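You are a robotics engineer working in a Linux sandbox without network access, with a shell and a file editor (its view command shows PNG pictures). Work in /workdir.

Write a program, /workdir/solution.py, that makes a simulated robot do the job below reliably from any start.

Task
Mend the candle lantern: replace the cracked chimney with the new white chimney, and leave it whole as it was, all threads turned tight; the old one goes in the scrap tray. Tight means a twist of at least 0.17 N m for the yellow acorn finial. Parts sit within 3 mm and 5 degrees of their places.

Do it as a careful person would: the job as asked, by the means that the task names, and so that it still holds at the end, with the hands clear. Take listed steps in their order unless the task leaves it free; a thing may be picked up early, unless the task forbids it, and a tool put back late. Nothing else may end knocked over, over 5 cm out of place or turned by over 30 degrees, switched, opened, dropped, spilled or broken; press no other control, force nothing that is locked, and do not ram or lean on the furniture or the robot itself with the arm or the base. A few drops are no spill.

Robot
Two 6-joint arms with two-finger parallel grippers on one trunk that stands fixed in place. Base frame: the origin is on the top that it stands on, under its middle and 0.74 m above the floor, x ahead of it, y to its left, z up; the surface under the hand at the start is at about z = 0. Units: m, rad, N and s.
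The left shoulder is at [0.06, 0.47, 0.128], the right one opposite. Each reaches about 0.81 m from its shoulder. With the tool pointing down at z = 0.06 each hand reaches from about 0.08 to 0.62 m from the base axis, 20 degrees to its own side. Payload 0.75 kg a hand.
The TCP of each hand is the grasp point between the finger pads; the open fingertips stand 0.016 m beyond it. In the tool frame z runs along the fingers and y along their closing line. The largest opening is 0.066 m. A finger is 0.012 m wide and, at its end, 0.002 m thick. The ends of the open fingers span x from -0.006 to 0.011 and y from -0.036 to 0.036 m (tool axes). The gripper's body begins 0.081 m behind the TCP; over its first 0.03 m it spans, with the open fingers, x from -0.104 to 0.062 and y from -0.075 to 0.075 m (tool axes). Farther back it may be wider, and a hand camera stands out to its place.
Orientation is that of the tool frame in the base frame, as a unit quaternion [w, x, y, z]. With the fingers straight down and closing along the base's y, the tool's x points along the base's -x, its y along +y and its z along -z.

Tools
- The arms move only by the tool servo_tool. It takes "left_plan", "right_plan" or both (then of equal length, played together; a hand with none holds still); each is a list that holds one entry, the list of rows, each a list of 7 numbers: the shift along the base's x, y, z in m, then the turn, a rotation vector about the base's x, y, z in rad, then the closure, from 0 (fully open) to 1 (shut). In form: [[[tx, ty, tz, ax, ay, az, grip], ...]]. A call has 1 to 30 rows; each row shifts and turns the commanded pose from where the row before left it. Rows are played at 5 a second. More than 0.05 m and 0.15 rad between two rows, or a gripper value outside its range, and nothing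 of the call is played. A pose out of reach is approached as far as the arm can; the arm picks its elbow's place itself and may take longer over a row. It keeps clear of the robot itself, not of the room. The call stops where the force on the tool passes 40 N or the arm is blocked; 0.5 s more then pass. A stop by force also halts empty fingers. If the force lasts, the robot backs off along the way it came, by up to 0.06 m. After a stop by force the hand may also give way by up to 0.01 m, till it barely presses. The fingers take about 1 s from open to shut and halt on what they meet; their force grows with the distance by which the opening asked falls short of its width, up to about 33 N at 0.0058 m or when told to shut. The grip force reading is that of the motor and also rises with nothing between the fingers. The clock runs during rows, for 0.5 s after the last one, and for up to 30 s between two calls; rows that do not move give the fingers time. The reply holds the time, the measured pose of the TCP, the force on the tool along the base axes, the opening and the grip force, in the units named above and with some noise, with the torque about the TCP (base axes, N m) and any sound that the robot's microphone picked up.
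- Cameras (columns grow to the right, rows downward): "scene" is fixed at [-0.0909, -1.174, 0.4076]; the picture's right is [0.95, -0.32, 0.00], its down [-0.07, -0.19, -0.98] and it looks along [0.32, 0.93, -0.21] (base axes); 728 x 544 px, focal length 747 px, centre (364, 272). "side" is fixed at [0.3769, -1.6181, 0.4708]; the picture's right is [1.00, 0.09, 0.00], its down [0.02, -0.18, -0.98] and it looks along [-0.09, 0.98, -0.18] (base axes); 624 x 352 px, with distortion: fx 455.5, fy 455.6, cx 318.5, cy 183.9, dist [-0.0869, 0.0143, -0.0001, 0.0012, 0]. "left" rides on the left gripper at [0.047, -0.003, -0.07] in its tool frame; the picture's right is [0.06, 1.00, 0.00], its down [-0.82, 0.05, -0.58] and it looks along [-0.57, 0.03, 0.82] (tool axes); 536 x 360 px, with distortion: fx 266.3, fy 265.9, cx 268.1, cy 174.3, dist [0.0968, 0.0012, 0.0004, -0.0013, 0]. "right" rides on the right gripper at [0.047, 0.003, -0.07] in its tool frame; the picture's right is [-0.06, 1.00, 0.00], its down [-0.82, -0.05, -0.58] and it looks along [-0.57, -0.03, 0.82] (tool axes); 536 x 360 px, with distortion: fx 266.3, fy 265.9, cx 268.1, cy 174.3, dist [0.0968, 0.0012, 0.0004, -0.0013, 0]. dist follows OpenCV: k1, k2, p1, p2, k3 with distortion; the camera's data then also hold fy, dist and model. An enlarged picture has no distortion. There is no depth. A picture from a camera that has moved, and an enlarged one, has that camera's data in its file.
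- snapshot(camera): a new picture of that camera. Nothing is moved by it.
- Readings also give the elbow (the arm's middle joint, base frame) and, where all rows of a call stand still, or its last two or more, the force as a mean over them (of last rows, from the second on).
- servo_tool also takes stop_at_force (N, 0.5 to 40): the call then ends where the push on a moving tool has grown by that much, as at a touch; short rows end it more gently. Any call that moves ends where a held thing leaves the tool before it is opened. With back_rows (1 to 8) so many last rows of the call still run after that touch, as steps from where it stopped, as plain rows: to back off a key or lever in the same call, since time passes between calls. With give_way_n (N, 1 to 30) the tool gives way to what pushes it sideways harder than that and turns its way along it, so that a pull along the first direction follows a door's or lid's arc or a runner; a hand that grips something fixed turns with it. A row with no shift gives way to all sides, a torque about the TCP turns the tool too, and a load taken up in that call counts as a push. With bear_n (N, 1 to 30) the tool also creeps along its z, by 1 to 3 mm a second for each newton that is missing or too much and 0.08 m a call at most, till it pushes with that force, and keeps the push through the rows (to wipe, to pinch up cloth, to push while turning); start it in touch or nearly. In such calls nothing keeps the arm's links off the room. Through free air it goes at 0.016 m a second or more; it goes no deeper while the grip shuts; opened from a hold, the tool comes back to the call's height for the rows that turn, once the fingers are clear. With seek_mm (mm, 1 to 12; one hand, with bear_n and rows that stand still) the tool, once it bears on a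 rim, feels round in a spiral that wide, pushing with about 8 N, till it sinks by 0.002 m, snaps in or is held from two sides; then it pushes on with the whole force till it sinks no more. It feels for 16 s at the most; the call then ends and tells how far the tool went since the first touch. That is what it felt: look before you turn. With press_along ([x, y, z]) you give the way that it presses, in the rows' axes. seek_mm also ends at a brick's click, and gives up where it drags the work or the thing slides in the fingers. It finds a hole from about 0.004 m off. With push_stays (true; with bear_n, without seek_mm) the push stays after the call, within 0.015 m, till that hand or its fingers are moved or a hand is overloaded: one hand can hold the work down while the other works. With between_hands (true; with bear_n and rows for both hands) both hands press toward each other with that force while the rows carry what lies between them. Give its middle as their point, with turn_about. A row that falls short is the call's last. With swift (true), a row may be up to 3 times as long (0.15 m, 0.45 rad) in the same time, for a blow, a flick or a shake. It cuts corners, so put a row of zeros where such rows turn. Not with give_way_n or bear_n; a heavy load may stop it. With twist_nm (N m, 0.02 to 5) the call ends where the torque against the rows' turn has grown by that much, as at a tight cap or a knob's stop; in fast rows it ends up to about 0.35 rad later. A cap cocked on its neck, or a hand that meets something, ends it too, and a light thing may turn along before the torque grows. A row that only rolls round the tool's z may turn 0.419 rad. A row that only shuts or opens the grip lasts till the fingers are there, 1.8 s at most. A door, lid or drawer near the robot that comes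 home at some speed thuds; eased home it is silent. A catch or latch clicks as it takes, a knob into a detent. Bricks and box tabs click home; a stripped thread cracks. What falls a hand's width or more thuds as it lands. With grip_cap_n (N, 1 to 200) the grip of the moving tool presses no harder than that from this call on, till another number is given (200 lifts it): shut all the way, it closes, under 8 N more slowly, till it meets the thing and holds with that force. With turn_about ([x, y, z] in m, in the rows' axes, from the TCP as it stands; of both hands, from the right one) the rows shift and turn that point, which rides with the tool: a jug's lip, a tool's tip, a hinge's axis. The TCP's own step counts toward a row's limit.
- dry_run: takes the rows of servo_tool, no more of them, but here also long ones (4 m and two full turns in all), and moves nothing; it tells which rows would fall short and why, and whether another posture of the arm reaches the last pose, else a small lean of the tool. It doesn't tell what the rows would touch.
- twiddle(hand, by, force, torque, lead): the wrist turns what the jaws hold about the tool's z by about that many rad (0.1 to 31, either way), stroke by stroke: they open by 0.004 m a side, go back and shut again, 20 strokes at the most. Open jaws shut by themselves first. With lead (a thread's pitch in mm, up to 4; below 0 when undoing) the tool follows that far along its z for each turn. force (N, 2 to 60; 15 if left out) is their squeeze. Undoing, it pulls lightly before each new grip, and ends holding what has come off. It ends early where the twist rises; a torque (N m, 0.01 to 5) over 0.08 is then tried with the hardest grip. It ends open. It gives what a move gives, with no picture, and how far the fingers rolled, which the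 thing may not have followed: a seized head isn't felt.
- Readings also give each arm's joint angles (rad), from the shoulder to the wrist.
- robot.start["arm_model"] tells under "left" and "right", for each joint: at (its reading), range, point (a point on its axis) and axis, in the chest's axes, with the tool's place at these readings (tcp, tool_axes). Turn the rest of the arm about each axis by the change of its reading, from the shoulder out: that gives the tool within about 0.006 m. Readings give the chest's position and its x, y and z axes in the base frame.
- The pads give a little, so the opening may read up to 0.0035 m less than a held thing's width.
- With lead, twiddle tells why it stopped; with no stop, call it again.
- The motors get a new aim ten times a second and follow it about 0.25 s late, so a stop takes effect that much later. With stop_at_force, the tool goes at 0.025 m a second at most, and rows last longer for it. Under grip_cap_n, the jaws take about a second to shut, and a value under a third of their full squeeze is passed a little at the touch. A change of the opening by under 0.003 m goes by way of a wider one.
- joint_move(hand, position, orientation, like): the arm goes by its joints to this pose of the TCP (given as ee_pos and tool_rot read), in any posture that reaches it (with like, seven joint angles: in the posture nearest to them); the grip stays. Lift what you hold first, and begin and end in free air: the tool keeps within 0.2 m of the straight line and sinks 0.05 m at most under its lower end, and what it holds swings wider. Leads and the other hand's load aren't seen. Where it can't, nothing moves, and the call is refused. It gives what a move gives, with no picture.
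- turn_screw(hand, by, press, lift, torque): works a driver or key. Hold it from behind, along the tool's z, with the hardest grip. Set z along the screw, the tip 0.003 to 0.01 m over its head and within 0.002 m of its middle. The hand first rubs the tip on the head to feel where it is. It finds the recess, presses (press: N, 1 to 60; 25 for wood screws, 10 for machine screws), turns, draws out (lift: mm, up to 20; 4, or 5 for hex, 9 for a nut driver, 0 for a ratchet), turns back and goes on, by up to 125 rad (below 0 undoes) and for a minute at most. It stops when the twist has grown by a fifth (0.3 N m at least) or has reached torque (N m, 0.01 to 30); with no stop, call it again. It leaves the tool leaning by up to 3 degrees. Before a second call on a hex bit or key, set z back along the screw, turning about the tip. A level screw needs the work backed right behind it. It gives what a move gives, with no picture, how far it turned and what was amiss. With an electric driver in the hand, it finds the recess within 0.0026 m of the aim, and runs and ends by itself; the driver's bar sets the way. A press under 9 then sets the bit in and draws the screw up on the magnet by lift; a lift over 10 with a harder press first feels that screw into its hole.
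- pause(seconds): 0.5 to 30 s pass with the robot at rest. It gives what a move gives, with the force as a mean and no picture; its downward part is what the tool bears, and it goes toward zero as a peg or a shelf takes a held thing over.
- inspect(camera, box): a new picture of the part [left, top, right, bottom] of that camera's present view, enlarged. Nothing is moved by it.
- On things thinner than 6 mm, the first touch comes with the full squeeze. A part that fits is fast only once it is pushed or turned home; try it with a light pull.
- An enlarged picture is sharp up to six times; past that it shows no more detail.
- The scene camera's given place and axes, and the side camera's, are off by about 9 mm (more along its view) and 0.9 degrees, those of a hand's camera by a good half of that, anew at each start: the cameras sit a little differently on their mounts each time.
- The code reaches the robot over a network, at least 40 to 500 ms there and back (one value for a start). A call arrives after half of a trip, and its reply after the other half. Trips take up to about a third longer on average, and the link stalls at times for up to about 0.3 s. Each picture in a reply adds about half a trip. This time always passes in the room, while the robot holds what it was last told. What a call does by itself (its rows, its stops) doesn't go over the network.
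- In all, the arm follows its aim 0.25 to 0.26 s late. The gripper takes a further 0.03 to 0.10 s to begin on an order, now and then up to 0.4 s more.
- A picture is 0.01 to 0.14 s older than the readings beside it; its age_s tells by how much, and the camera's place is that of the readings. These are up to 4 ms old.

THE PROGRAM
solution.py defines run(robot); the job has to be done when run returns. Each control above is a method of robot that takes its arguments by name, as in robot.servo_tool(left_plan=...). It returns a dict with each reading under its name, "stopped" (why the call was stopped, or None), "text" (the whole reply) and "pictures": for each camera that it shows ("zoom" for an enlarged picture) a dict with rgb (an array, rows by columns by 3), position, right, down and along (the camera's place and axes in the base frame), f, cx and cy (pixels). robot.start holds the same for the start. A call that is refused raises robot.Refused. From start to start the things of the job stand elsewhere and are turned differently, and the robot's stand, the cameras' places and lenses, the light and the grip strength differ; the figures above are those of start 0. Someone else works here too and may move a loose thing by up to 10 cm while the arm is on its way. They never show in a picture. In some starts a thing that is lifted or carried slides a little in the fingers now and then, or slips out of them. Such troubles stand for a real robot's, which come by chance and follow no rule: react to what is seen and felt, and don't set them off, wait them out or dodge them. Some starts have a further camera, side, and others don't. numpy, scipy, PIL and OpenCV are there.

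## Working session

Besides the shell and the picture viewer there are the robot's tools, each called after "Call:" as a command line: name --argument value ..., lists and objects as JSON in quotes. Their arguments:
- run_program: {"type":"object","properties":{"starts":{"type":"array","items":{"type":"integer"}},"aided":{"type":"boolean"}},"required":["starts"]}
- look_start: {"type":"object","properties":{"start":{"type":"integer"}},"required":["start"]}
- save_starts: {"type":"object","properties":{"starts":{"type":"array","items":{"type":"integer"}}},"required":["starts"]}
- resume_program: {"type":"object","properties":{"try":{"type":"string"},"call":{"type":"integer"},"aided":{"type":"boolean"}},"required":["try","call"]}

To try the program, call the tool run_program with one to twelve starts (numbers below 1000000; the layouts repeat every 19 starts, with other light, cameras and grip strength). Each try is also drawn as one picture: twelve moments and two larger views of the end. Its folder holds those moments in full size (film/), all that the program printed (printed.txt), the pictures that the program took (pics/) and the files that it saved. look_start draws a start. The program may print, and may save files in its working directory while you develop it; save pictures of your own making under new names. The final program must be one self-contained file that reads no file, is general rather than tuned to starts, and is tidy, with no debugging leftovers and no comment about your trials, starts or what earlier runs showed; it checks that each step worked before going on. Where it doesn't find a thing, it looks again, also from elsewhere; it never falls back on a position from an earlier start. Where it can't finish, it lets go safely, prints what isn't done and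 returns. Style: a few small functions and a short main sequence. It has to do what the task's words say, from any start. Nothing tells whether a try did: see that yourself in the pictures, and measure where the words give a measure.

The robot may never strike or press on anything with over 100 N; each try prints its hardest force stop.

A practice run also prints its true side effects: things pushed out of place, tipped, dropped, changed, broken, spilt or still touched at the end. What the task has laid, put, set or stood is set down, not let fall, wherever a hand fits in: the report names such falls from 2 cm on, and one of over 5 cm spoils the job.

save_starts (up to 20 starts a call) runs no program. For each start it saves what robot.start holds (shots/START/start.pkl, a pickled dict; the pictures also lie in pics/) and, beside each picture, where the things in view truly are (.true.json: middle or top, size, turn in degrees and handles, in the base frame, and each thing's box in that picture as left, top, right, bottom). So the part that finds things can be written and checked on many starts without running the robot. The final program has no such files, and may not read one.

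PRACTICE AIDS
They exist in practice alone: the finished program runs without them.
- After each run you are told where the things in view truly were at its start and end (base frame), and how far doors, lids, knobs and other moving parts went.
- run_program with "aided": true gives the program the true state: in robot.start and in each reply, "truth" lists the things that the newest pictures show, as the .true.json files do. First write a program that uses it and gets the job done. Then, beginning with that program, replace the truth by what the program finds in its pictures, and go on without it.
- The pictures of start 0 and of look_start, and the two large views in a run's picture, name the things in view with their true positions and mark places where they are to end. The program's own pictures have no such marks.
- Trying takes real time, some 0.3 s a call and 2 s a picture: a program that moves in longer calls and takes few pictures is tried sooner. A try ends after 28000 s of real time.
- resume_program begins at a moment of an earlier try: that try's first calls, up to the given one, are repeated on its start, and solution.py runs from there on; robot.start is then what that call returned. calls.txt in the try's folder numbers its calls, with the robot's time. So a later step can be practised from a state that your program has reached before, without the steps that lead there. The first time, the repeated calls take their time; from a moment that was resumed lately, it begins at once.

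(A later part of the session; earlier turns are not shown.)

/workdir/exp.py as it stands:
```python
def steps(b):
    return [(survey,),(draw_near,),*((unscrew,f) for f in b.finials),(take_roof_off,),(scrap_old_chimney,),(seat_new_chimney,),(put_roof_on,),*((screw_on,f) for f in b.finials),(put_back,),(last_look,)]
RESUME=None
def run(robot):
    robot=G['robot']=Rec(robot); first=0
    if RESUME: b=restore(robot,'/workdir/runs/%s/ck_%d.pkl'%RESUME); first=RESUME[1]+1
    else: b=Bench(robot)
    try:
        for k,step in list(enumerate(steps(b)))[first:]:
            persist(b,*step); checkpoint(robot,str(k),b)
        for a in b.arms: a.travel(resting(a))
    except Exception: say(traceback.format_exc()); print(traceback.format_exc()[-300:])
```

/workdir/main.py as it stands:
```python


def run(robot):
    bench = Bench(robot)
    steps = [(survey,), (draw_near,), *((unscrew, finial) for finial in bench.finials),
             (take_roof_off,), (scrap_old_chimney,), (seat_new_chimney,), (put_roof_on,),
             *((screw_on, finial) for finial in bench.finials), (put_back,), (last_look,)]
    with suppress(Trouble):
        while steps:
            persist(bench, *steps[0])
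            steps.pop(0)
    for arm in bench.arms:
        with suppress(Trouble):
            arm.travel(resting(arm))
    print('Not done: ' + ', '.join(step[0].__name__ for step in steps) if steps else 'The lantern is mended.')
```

View /workdir/runs/044_start81/film.png

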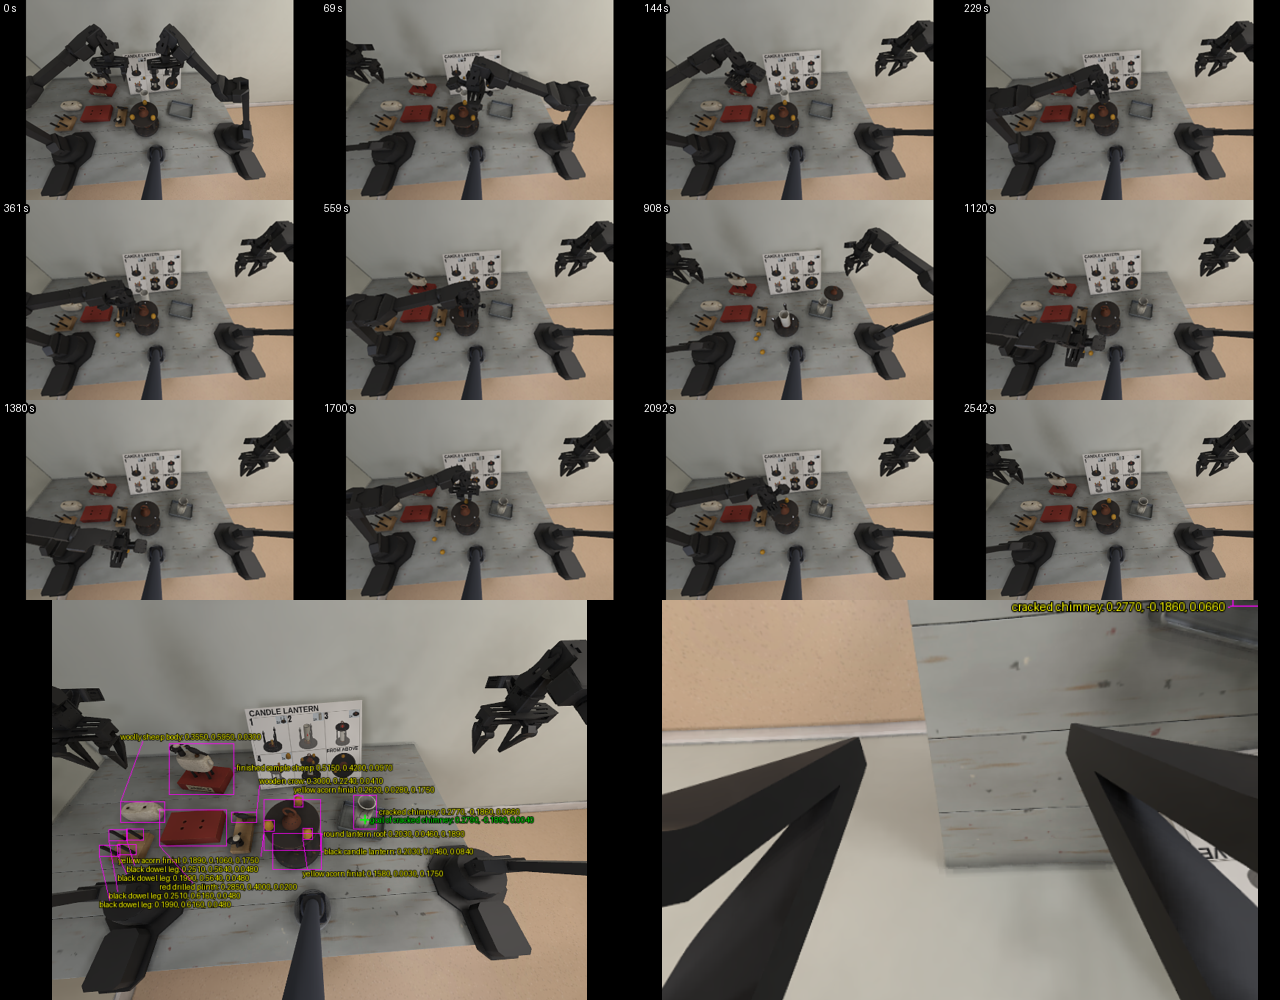

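```bash
cd /workdir && wc -l core.py job.py main.py dev.py exp.py && cat core.py
```

```text
  630 core.py
  696 job.py
   15 main.py
  104 dev.py
   12 exp.py
 1457 total
import copy
import warnings
from contextlib import suppress
from dataclasses import dataclass

import cv2
import numpy as np
from numpy.linalg import inv, norm
from scipy import ndimage
from scipy.optimize import least_squares
from scipy.spatial import ConvexHull
from scipy.spatial.transform import Rotation


class Trouble(Exception):
    """A step did not work."""


# ---------------------------------------------------------------- geometry

def frame(shift=(0, 0, 0), turn=(0, 0, 0)):
    pose = np.eye(4)
    pose[:3, :3] = Rotation.from_rotvec(turn).as_matrix()
    pose[:3, 3] = shift
    return pose


def from_axes(place, axes):
    return frame(place, Rotation.from_matrix(np.transpose(axes)).as_rotvec())


def apply(pose, points):
    return np.asarray(points) @ pose[:3, :3].T + pose[:3, 3]


def turn_of(pose):
    return Rotation.from_matrix(pose[:3, :3]).as_rotvec()


def twist(pose):
    return np.r_[pose[:3, 3], turn_of(pose)]


def gap(goal, pose):
    """Shift and turn, in the base's axes, from one pose to another."""
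    return np.r_[goal[:3, 3] - pose[:3, 3], turn_of(goal @ inv(pose))]


def raised(pose, by):
    return frame([0, 0, by]) @ pose


def heading(vector):
    return np.arctan2(vector[1], vector[0])


def unit(angle):
    return np.array([np.cos(angle), np.sin(angle), 0.0])


def wrap(angle):
    return (angle + np.pi) % (2 * np.pi) - np.pi


def upright(place, yaw=0.0):
    return frame(place, [0, 0, yaw])


def downward(place, yaw, lean=0.0):
    """Tool pose with the fingers down, the camera facing along yaw and the tips leaning that way."""
    return upright(place, yaw) @ frame(turn=[0, np.pi - lean, 0])


# ---------------------------------------------------------------- shapes

class Solid:
    """A convex piece of a thing; colour names the picture channel in which it stands out."""

    def __init__(self, points, colour=None, weight=1.0):
        hull = ConvexHull(points)
        self.points = points[hull.vertices]
        self.planes = np.unique(hull.equations.round(6), axis=0)
        self.colour, self.weight = colour, weight

    def hides(self, eye, points):
        height = self.planes[:, :3] @ eye + self.planes[:, 3] + 2e-4
        slope = (points - eye) @ self.planes[:, :3].T
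        cut = -height / np.where(abs(slope) < 1e-12, 1e-12, slope)
        enter = np.where(slope < 0, cut, 0).max(1)
        leave = np.where(slope >= 0, cut, 1).min(1)
        return np.maximum(enter, 0) < np.minimum(leave, 1)


def lathe(profile, colour=None, at=(0, 0, 0), sides=48, weight=1.0):
    """A turned piece from its (radius, height) pairs in mm."""
    angles = np.arange(sides) * 2 * np.pi / sides
    rings = [np.c_[r * np.cos(angles), r * np.sin(angles), np.full(sides, z)] for r, z in profile]
    return Solid(np.vstack(rings) / 1000 + at, colour, weight)


def shifted(model, by):
    return [Solid(solid.points + by, solid.colour, solid.weight) for solid in model]


def post_shape(at):
    return [lathe([(6, 44), (8.5, 68), (5.5, 138)], 'dark', at, 16), lathe([(9, 138), (9, 150)], 'dark', at, 24),
            lathe([(4, 150), (4, 168), (3, 169)], 'light', at, 24)]


def ring_shape():
    round_ring, round_wire = np.meshgrid(np.arange(20) * np.pi / 10, np.arange(12) * np.pi / 6)
    radius = 17 + 3 * np.cos(round_wire)
    points = [radius * np.cos(round_ring), 3 * np.sin(round_wire), 58 + radius * np.sin(round_ring)]
    return Solid(np.reshape(points, (3, -1)).T / 1000, 'copper', 0.5)


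def rim_shape():
    angles = np.arange(16) // 4 * np.pi / 2 + np.arange(16) % 4 * np.pi / 6
    corners = np.repeat([[51, 71], [-51, 71], [-51, -71], [51, -71]], 4, 0) + 6 * np.c_[np.cos(angles), np.sin(angles)]
    return Solid(np.array([[*corner, z] for corner in corners for z in (29.9, 30)]) / 1000, 'dark')


def finger_shapes(width, margin=0.0):
    """Both fingers in the tool frame; with a margin they are padded and include the knuckles."""
    corners = np.array([[9.3, 0, 14.6], [9.3, 2, 14.6], [-0.6, 0, 14.6], [-0.6, 2, 14.6],
                        [22.8, 6.27, -52], [22.8, 30.9, -52], [-24.6, 6.27, -52], [-24.6, 30.9, -52]])
    pieces = [corners / 1000]
    if margin:
        steps = np.vstack([np.eye(3), -np.eye(3)]) * margin
        pieces = [(pieces[0][:, None] + steps).reshape(-1, 3),
                  np.array([[x, y, z] for x, z in ((19, -36), (30, -49), (36, -62), (0, -62))
                            for y in (4, 40)]) / 1000]
    return [Solid((piece + [0, width / 2, 0]) * [1, side, 1], 'dark')
            for piece in pieces for side in (1, -1)]


def around(radius, degrees, height):
    return radius * unit(np.radians(degrees)) + [0, 0, height]


POSTS = [around(0.062, angle, 0) for angle in (90, 210, 330)]
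ROOF_SEAT, ROOF_TOP, CHIMNEY_SEAT = (np.array([0, 0, height]) for height in (0.150, 0.160, 0.024))
FINIAL = [lathe([(11.5, 1.2), (12.35, 2), (12.35, 17.5), (8.9, 25.5), (2, 30.8)], 'yellow', sides=24)]
ROOF = [lathe([(78, 0), (78, 10)], 'dark', sides=96), lathe([(27, 10), (25, 18), (7, 38)], 'copper'), ring_shape()]
STUD = [lathe([(3.7, 0), (3.7, 7.5), (2.9, 9)], 'light', sides=24)]
HOLES = [lathe([(5, 10.3), (5, 10.4)], 'dark', post, 24) for post in POSTS]
STAND = [lathe([(82, 0), (82, 14), (74, 24)], 'dark', sides=96), lathe([(33.5, 24), (33.5, 33)], 'copper'),
         lathe([(11, 38), (11, 76)], 'yellow'), *(solid for post in POSTS for solid in post_shape(post))]
SLEEVE = [lathe([(30, 0), (30, 124)])]
CHIMNEY = [lathe([(28, 0), (28, 124)], 'light'), lathe([(24.6, 124.3), (24.6, 124.4)], 'dark')]
TRAY = [rim_shape()]

WHOLE_PROBES = ([('yellow', around(62, a, 176), around(55, a + 60, 160)) for a in (90, 210, 330)] * 2
                + [('copper', around(0, 0, 172), around(55, a, 160)) for a in (30, 150, 270)])
CHIMNEY_PROBES = ([('light', around(24, a, z), around(36, a, z)) for a in (90, 270) for z in (30, 60, 90)]
                  + [('light', around(28, a, 112), around(8, a, 124)) for a in (135, 180, 225)]
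                  + [('light', around(28, 180, 12), around(38, 180, 0))])
FINIAL_PROBES = [('yellow', around(6, a, 15), around(26, a, 15)) for a in range(0, 360, 60)]
ROOF_PROBES = ([('copper', around(10, a, 22), around(50, a, 10)) for a in (90, 180, 270)]
               + [('dark', around(68, a, 10), around(92, a, 5)) for a in range(0, 360, 60)])
STAND_PROBES = [('dark', around(66, a, 24), around(96, a, 0)) for a in range(60, 301, 30)]


# ---------------------------------------------------------------- pictures

MIX = {'dark': [-1 / 3] * 3, 'light': [1 / 3] * 3, 'yellow': [0.5, 0.5, -1], 'copper': [1, -0.5, -0.5]}
CONTRAST = {'dark': 0.4, 'light': 0.3, 'yellow': 0.8, 'copper': 0.35}


class Picture:
    def __init__(self, data):
        self.rgb = data['rgb'].astype(np.float32)
        self.focal = np.array([data['f'], data.get('fy', data['f'])])
        self.centre = np.array([data['cx'], data['cy']]) - 0.5
        self.dist = np.array(data.get('dist', np.zeros(5)), float)
        self.pose = from_axes(data['position'], [data['right'], data['down'], data['along']])
        self.blockers = []

    def channel(self, colour, rgb=None):
        return (self.rgb if rgb is None else rgb) @ np.float32(MIX[colour])

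    def project(self, points):
        """Pixels of points given in the base frame."""
        local = (points - self.pose[:3, 3]) @ self.pose[:3, :3]
        depth = np.maximum(local[..., 2], 1e-3)
        x, y = local[..., 0] / depth, local[..., 1] / depth
        k1, k2, p1, p2, k3 = self.dist
        r2 = np.minimum(x * x + y * y, 2.5)
        k = 1 + r2 * (k1 + r2 * (k2 + r2 * k3))
        bent = [x * k + 2 * p1 * x * y + p2 * (r2 + 2 * x * x), y * k + p1 * (r2 + 2 * y * y) + 2 * p2 * x * y]
        return np.stack(bent, -1) * self.focal + self.centre

    def inside(self, pixels, margin=3):
        return ((pixels >= margin) & (pixels < np.array(self.rgb.shape[1::-1]) - margin)).all(-1)

    def logs(self, blockers=()):
        """Logarithms of the colours; not a number where the hand, its load or a blocker is seen."""
        mask = np.zeros(self.rgb.shape[:2], np.uint8)
        for solid, pose in [*self.blockers, *blockers]:
            pixels = outline(self, solid, pose)[1]
            if len(pixels):
                cv2.fillPoly(mask, [pixels.clip(-3000, 3000).round().astype(np.int32)], 1)
        return np.where(mask[..., None], np.nan, np.log(cv2.GaussianBlur(self.rgb, (0, 0), 1) + 10))

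    def sample(self, pixels):
        return cv2.remap(self.rgb, pixels.astype(np.float32), None, cv2.INTER_LINEAR,
                         borderMode=cv2.BORDER_REPLICATE)


def outline(picture, solid, pose):
    """Evenly spaced points of a solid's outline: its own coordinates, pixels and outward normals."""
    local = apply(inv(picture.pose) @ pose, solid.points)
    if local[:, 2].min() < 0.003:
        return np.zeros((0, 3)), np.zeros((0, 2)), np.zeros((0, 2))
    flat = local[:, :2] / local[:, 2:] * picture.focal
    hull = cv2.convexHull(flat.astype(np.float32), returnPoints=False)[:, 0]
    hull = np.r_[hull, hull[0]]
    run = np.r_[0, np.cumsum(norm(np.diff(flat[hull], axis=0), axis=1))]
    count = int(np.clip(run[-1] / 4, 12, 400))
    stops = (np.arange(count) + 0.5) * run[-1] / count
    side = np.searchsorted(run, stops) - 1
    share = ((stops - run[side]) / (run[side + 1] - run[side]))[:, None]
    first, last = hull[side], hull[side + 1]
    share = share / local[last, 2:] / (share / local[last, 2:] + (1 - share) / local[first, 2:])
    along = solid.points[last] - solid.points[first]
    points = solid.points[first] + share * along
    pixels = picture.project(apply(pose, points))
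    tangent = picture.project(apply(pose, points + 1e-3 * along)) - pixels
    return points, pixels, tangent[:, ::-1] * [1, -1] / (norm(tangent, axis=1)[:, None] + 1e-15)


def visible_outline(picture, model, pose, blockers=()):
    """The outlines of a model's coloured solids, as far as nothing known hides them."""
    others = [(solid, pose) for solid in model] + list(blockers) + picture.blockers
    for solid in model:
        if solid.colour:
            points, pixels, normals = outline(picture, solid, pose)
            seen = picture.inside(pixels)
            for other, its_pose in others:
                if (other is not solid or its_pose is not pose) and seen.any():
                    back = inv(its_pose)
                    seen[seen] = ~other.hides(apply(back, picture.pose[:3, 3]), apply(back @ pose, points[seen]))
            if seen.any():
                yield solid, points[seen], pixels[seen], normals[seen]


def nearest_edges(picture, colour, pixels, normals, reach):
    """For each outline point, how far along its normal the best edge lies, and how strong it is."""
    steps = np.arange(-reach - 2, reach + 2.01, 0.5)
    lines = pixels[:, None] + normals[:, None] * steps[:, None]
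    aside = normals[:, None, ::-1] * [1, -1]
    values = picture.channel(colour, sum(picture.sample(lines + aside * k) for k in (-1, 0, 1)) / 3)
    fall, steps = values[:, :-4] - values[:, 4:], steps[2:-2]
    before, peak, after = fall[:, :-2], fall[:, 1:-1], fall[:, 2:]
    merit = peak * (peak >= before) * (peak > after) * np.exp(-0.5 * (steps[1:-1] / reach) ** 2)
    top = np.arange(len(pixels)), merit.argmax(1)
    bend = np.minimum(before[top] - 2 * peak[top] + after[top], -1e-6)
    found = merit[top] > 3
    offset = steps[1:-1][top[1]] + 0.25 * (before[top] - after[top]) / bend
    return np.where(found, offset, 0), np.where(found, peak[top], 0)


def fit(picture, model, prior, spread, reach=12, blockers=(), start=None):
    """Pull a model onto the picture's edges. Gives its pose and the share of its outline that matches."""
    pose = prior if start is None else start
    stiffness = np.diag(1 / np.square(spread))
    nudges = [frame(step[:3], step[3:]) for step in np.eye(6) * 1e-6]
    for reach in [r for r in (40, 28, 18, 12, 8, 5, 3, 2, 2) if r <= reach]:
        matches = []
        for solid, points, pixels, normals in visible_outline(picture, model, pose, blockers):
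            offset, strength = nearest_edges(picture, solid.colour, pixels, normals, reach)
            matches.append((points, pixels, normals, offset, np.minimum(strength / 15, 1) * solid.weight))
        if sum(len(match[0]) for match in matches) < 10:
            return pose, 0.0
        points, pixels, normals, offsets, weights = map(np.concatenate, zip(*matches))
        slopes = np.array([((picture.project(apply(pose @ nudge, points)) - pixels) * normals).sum(1)
                           for nudge in nudges]) / 1e-6
        misses = offsets
        for _ in range(4):
            trust = weights / (1 + (4 * misses / reach) ** 2) ** 2 / (reach / 2) ** 2
            step = np.linalg.solve((slopes * trust) @ slopes.T + stiffness,
                                   slopes @ (trust * offsets) - stiffness @ twist(inv(prior) @ pose))
            misses = offsets - step @ slopes
        pose = pose @ frame(step[:3], step[3:])
    return pose, np.mean((weights > 0) & (abs(misses) < 1))


def best(fits):
    return max(fits, key=lambda found: found[1], default=(None, 0))


def likely_poses(picture, probes, places, turns=None, count=3):
    """The few standing poses, out of these places, at which the probes answer best.

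    A probe is a colour, a point of that colour and a point beside it (mm). The probes are tried
    at each of the turns, or else turned to face the camera."""
    places = places[picture.inside(picture.project(places + probes[0][1] / 1000), -40)]
    if not len(places):
        return []
    away = heading((places - picture.pose[:3, 3]).T)
    yaws = away[None] if turns is None else turns[:, None] + 0 * away
    logs = picture.logs()
    scores = np.zeros(yaws.shape)
    for colour, *pair in probes:
        shade = picture.channel(colour, logs)
        values = []
        for x, y, z in np.array(pair) / 1000:
            turned = (x + 1j * y) * np.exp(1j * yaws)
            pixels = picture.project(places + np.stack([turned.real, turned.imag, z + 0 * yaws], -1))
            values.append(cv2.remap(shade, pixels.astype(np.float32), None, cv2.INTER_NEAREST, borderValue=np.nan))
        scores += np.nan_to_num(np.clip((values[0] - values[1]) / CONTRAST[colour], -1, 1)) / len(probes)
    found = []
    while len(found) < count and scores.max() > 0.35:
        turn, index = np.unravel_index(scores.argmax(), scores.shape)
        found.append(upright(places[index], yaws[turn, index]))
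        scores[:, norm(places - places[index], axis=1) < 0.02] = 0
    return found


# ---------------------------------------------------------------- the table from above

CELL = 0.004
CELLS = np.stack(np.meshgrid(np.arange(-0.04, 0.66, CELL), np.arange(-0.58, 0.58, CELL), 0, indexing='ij'), -1)[:, :, 0]


def top_view(pictures, blockers):
    """For each cell, how much lighter and how much more coloured than the bare table it looks."""
< truncated lines 335-338 >
...NEAREST, borderValue=[np.nan] * 3)
        layer[norm((CELLS - picture.pose[:3, 3])[..., :2], axis=-1) > 0.5] = np.nan
        layers.append(layer)
    layers = np.array(layers)
    with warnings.catch_warnings():
        warnings.simplefilter('ignore')
        layers -= np.nanmedian(layers, (1, 2), keepdims=True)
        for _ in range(3):
            layers -= np.nanmedian(layers - np.nanmedian(layers, 0), (1, 2), keepdims=True)
        merged = np.nanmedian(layers, 0)
    merged -= np.nanmedian(merged, (0, 1))
    return merged.mean(-1), np.ptp(merged, axis=-1)


def free_room(light, colour):
    """For each cell, how far the bare table is seen to extend round it."""
    plain = ndimage.median_filter((light > -0.4) & (light < 0.42) & (colour < 0.12), 3)
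    even = ndimage.morphological_gradient(ndimage.median_filter(np.nan_to_num(light), 3), 3) < 0.25
    return ndimage.distance_transform_edt(np.pad(plain & even, 1))[1:-1, 1:-1] * CELL


def tray_pose(light, colour, wanted):
    """Pose of the best grey rectangle with dark walls among the wanted cells, if there is one."""
    def mean(values, mask):
        total, seen = (cv2.filter2D(np.float32(image), -1, np.float32(mask / mask.sum()), borderType=0)
                       for image in (np.nan_to_num(values), np.isfinite(light)))
        return total / np.maximum(seen, 0.7)
    shade = np.clip(-light / 0.5, 0, 1) * (colour < 0.25)
    floor = (colour < 0.25) & (light > -0.8) & (light < 0)
    steps, yaws, scores = np.arange(-34, 35) * CELL, np.radians(np.arange(0, 180, 6)), []
    for yaw in yaws:
        local = (steps[:, None] + 1j * steps) * np.exp(-1j * yaw)
        beyond = np.maximum(abs(local.real) - 0.060, abs(local.imag) - 0.080)
        walls = mean(shade, abs(beyond + 0.005) < 0.007) - mean(shade, abs(beyond - 0.020) < 0.008)
        scores.append(walls * mean(floor, beyond < -0.022) * wanted)
    turn, row, column = np.unravel_index(np.argmax(scores), np.shape(scores))
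    return upright(CELLS[row, column], yaws[turn]) if np.max(scores) > 0.4 else None


# ---------------------------------------------------------------- arms

JOINTS = [0, 1, 3, 4, 5, 6]
OFFSET_SPREAD = np.array([0.02, 0.005, 0.008, 0.04, 0.04, 0.04])
LAG = np.array([0.002, 0.010, 0.006, 0.002, 0.003, 0.003])     # half of each joint's dead band
STIFFNESS = np.array([60, 195, 140, 30, 95, 8])     # of the joints, in N m per rad
MOST_DROOP = np.array([0.02, 0.09, 0.06, 0.03, 0.05, 0.03])
MARGINS = np.array([[0, 0], [0, 0], [0.29, 0], [0, 0], [0, -0.04], [0.02, -0.02]])     # kept from the joints' ends
WIDEST = 0.066
WRIST, REACH = 0.2, 0.595       # from the grasp point to the wrist, and at most from there to the shoulder
CRUISE = 0.265                  # height at which the empty hand clears everything


class Arm:
    """One arm, with the joint offsets and camera mount that turn its readings into true poses."""

    def __init__(self, robot, name):
        self.robot, self.name, self.state = robot, name, robot.start
        model = robot.start['arm_model'][name]
        chest = from_axes(robot.start['chest position'], robot.start['chest axes'])
        self.home_angles = np.array(model['at'])[JOINTS]
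        self.limits = np.array(model['range'])[JOINTS] + MARGINS
        self.pivots = apply(chest, np.array(model['point'])[JOINTS])
        self.axes = np.array(model['axis'])[JOINTS] @ chest[:3, :3].T
        self.home_tool = chest @ from_axes(model['tcp'], model['tool_axes'])
        self.shoulder = self.pivots[1]
        self.mount = inv(self.home_tool) @ Picture(robot.start['pictures'][name]).pose
        self.offsets, self.droop, self.closure = np.zeros(6), np.zeros(6), 0.0
        self.aim = self.angles()
        self.sense = np.sign(self.axes[5] @ self.home_tool[:3, 2])
        self.load, self.grip = None, np.eye(4)

    def chain(self, angles):
        """Tool pose and Jacobian at these joint angles."""
        pose, pivots, axes = np.eye(4), [], []
        for pivot, axis, angle in zip(self.pivots, self.axes, angles - self.home_angles):
            pivots.append(apply(pose, pivot))
            axes.append(pose[:3, :3] @ axis)
            pose = pose @ frame(pivot, axis * angle) @ frame(-pivot)
        pose = pose @ self.home_tool
        return pose, np.c_[np.cross(axes, pose[:3, 3] - pivots), axes].T

    def solve(self, goal, angles):
        for _ in range(40):
            pose, jacobian = self.chain(angles)
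            error = gap(goal, pose)
            if abs(error).max() < 1e-5:
                break
            step = np.linalg.solve(jacobian.T @ jacobian + 1e-5 * np.eye(6), jacobian.T @ error)
            angles = angles + step / max(1, abs(step).max() / 0.4)
        return angles

    def reading(self, key):
        return np.array(self.state[f'{self.name}_{key}'])

    def angles(self):
        """The joint readings, refined by the finer reading of the tool's place."""
        coarse = self.reading('joint angles')[JOINTS]
        pose, jacobian = self.chain(coarse)
        slopes = jacobian[:3]
        return coarse + slopes.T @ np.linalg.solve(slopes @ slopes.T + 0.002 * np.eye(3),
                                                   self.reading('ee_pos') - pose[:3, 3])

    def tool(self):
        return self.chain(self.angles() + self.offsets)[0]

    def support(self):
        """The upward force on the hand, as the shoulder's motor feels it."""
        lever = self.chain(self.angles())[1][:, 1]
        return lever @ np.r_[self.reading('contact_force'), self.reading('wrist_torque')] / lever[2]

    def effort(self):
        """The twist that the resting wrist exerts about the fingers' axis, as a mean of a few readings."""
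        readings = []
        for _ in range(4):
            self.play([self.aim] * 2)
            readings.append(-self.reading('wrist_torque') @ self.chain(self.angles())[0][:3, 2])
        return np.mean(readings)

    def call(self, control, **arguments):
        try:
            self.state = getattr(self.robot, control)(**arguments)
        except self.robot.Refused as refusal:
            raise Trouble(f'the {self.name} arm refused a move: {refusal}')
        return self.state

    def play(self, path, **options):
        """Lead the commanded joint angles along a path. True if it ended on the twist asked for."""
        for first in range(0, len(path), 30):
            part = np.clip(path[first:first + 30], *self.limits.T)
            poses = [self.chain(angles)[0] for angles in [self.aim, *part]]
            rows = [[*map(float, gap(new, old)), self.closure] for old, new in zip(poses, poses[1:])]
            reply = self.call('servo_tool', **{self.name + '_plan': [rows]}, **options)
            stopped = reply['stopped'] or ('out of reach' in reply['text'] and 'out of reach')
            self.aim = part[-1]
            if stopped:
                self.restart(self.angles() + self.droop)
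            if self.load and (self.reading('grip_width') < self.load.width - 0.004 or self.reading('grip_force') < 3):
                lost = self.let_go()
                raise Trouble(f'the {lost.name} slipped from the {self.name} hand')
            if stopped and 'torque grew' not in stopped:
                raise Trouble(f'the {self.name} arm did not get through a move: {stopped}')
            if stopped:
                return True
        return False

    def restart(self, angles):
        """Go to these angles by the joints; the commanded pose is known exactly from then on."""
        self.aim = np.clip(angles, *self.limits.T)
        goal = self.chain(self.aim)[0]
        self.call('joint_move', hand=self.name, position=goal[:3, 3].tolist(),
                  orientation=np.roll(Rotation.from_rotvec(turn_of(goal)).as_quat(), 1).tolist(),
                  like=np.insert(self.aim, 2, 0).tolist())

    def posture(self, goal):
        """True joint angles for a tool pose, with the elbow up and the wrist unwound."""
        away = self.bearing(goal[:3, 3])
        seed = [self.sense * away, 0.2, 1.0, 0, 1.7, self.sense * wrap(away - heading(-goal[:, 0]))]
        angles = self.solve(goal, np.array(seed))
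        angles[5] = wrap(angles[5])
        return angles

    def distance(self, place):
        return norm((place - self.shoulder)[..., :2], axis=-1)

    def bearing(self, place):
        return heading(place - self.shoulder)

    def reaches(self, goal):
        return (norm(apply(goal, [0, 0, -WRIST]) - self.shoulder) <= REACH
                and self.posture(goal)[4] < self.limits[4, 1] - 0.11)

    def eased(self, pose):
        """Tool pose that brings the load, or the empty hand, there: leaning outward as far as reach needs."""
        place = pose[:3, 3]
        for lean in np.radians(np.arange(50)):
            goal = frame(place, lean * unit(self.bearing(place) - np.pi / 2)) @ frame(-place) @ pose @ inv(self.grip)
            if self.reaches(goal):
                return goal
        raise Trouble(f'a place is out of the {self.name} arm\'s reach')

    def held(self):
        return self.tool() @ self.grip

    def turned(self, place, facing):
        """Upright pose of the load at a place, with the hand facing that way."""
        return upright(place, facing - heading(-inv(self.grip)[:, 0]))

    def move(self, goal, pace=0.03, free=True):
        """One straight move towards a true pose, with each joint's dead band taken up first.

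        What a move through free air falls short by is learnt as the joints' droop."""
        target = self.posture(goal) - self.offsets
        wanted = target - self.angles()
        taut = self.angles() + self.droop + np.clip(wanted / 0.002, -1, 1) * LAG
        start, end = self.chain(taut)[0][:3, 3], self.chain(taut + wanted)[0][:3, 3]
        count = int(max(norm(end - start) / pace, abs(wanted).sum() / 0.13)) + 1
        path = list(np.linspace(taut, taut + wanted, count + 1))
        if norm(end - start) > 0.06:
            path = [self.solve(frame(place, turn_of(self.chain(angles)[0])), angles)
                    for place, angles in zip(np.linspace(start, end, count + 1), path)]
        self.play(path + path[-1:] * (2 if count == 1 else 4))
        if free:
            gain = 1 if abs(wanted).max() > 0.1 else 0.6
            self.droop = np.clip(self.droop + gain * (target - self.angles()), -MOST_DROOP, MOST_DROOP)

    def press(self, force):
        """Push straight down on whatever the hand touches with that force, and in no other way."""
        self.play([self.angles() + self.droop - force * self.chain(self.angles())[1][2] / STIFFNESS] * 2)

    def roll(self, by, rise=0.0, pace=0.4, **options):
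        """Turn the last joint alone, while the hand rises evenly."""
        end = self.solve(raised(self.chain(self.aim)[0], rise), self.aim) + [0, 0, 0, 0, 0, self.sense * by]
        return self.play(list(np.linspace(self.aim, end, int(abs(by) / pace) + 2)[1:]), **options)

    def settle(self, goal, within=0.0007, tries=6):
        for _ in range(tries):
            error = gap(goal, self.tool())
            if norm(error[:2]) < within and abs(error[2]) < 2 * within and norm(error[3:]) < 0.012:
                return True
            self.move(goal)
        return False

    def rise(self, height):
        """Go straight up till the load, or the empty hand, is at that height."""
        start = self.held()
        climb = height - start[2, 3]
        for by in np.linspace(0, climb, int(climb / 0.07) + 2)[1:] if climb > 0.008 else []:
            self.move(self.eased(raised(start, by)))

    def travel(self, pose):
        """Go up and across till the load, or the empty hand, is high above that pose."""
        height = max(self.load.cruise if self.load else CRUISE, pose[2, 3])
        goal = self.eased(raised(pose, height - pose[2, 3]))
        error = gap(goal, self.tool())
        if norm(error[:3]) > 0.01 or norm(error[3:]) > 0.05:
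            self.rise(height)
            self.move(goal)
            self.restart(self.aim)

    def let_go(self):
        thing = self.load
        thing.pose, self.load, self.grip = self.held(), None, np.eye(4)
        self.press(0)
        self.set_opening(thing.opening)
        return thing

    def open_wide(self):
        if self.closure:
            self.set_opening(WIDEST)

    def set_opening(self, width):
        self.closure = float(np.clip(1 - width / WIDEST, 0, 1))
        self.play([self.aim])
        return float(self.reading('grip_width'))

    def look(self, box=None):
        reply = self.robot.inspect(camera=self.name, box=box) if box else self.robot.snapshot(camera=self.name)
        picture = Picture(next(iter(reply['pictures'].values())))
        picture.angles, picture.opening = self.angles(), self.reading('grip_width')
        self.place_camera(picture)
        if self.load:
            picture.blockers += [(solid, self.held()) for solid in self.load.model]
        return picture

    def place_camera(self, picture):
        tool = self.chain(picture.angles + self.offsets)[0]
        picture.pose = tool @ self.mount
        picture.blockers = [(solid, tool) for solid in finger_shapes(picture.opening, 0.0015)]

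    def find_mount(self, pictures):
        """Where the camera sits on the hand, from the outline of the open fingers."""
        merged = copy.copy(pictures[0])
        brightest = np.max([picture.rgb for picture in pictures], 0)
        merged.rgb = np.maximum(brightest, 0.5 * np.percentile(brightest, 75)).astype(np.float32)
        merged.pose, merged.blockers = np.eye(4), []
        fingers, prior = finger_shapes(self.reading('grip_width')), inv(self.mount)
        shifts = [np.array([x, y, z]) / 1000 for z in range(-30, 31, 10)
                  for x, y in ((0, 0), (6, 6), (-6, 6), (6, -6), (-6, -6))]
        pose, quality = best(fit(merged, fingers, prior, [0.01] * 6, 18, start=frame(by) @ prior) for by in shifts)
        self.mount = inv(pose)
        return quality


def find_offsets(arms, sightings, lantern):
    """Both arms' joint offsets from sightings (arm, joint angles, pose in the camera) of the lantern.

    Gives the lantern's pose and the worst miss, in units of a sighting's usual error."""
    def misses(values):
        offsets = dict(zip(arms, values[3:].reshape(-1, 6)))
        roof = upright([*values[:2], 0], values[2]) @ frame(ROOF_TOP)
        rows = [offset / OFFSET_SPREAD for offset in offsets.values()]
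        for arm, angles, seen in sightings:
            pose = arm.chain(angles + offsets[arm])[0] @ arm.mount @ seen
            rows.append(gap(pose @ frame(ROOF_TOP), roof) / ([0.0006] * 3 + [0.005] * 3))
        return np.concatenate(rows)
    first = np.r_[lantern[:2, 3], heading(lantern[:, 0]), np.zeros(6 * len(arms))]
    result = least_squares(misses, first, x_scale=0.01, loss='soft_l1')
    for arm, offset in zip(arms, result.x[3:].reshape(-1, 6)):
        arm.offsets = offset
    return upright([*result.x[:2], 0], result.x[2]), abs(result.fun).max()
```

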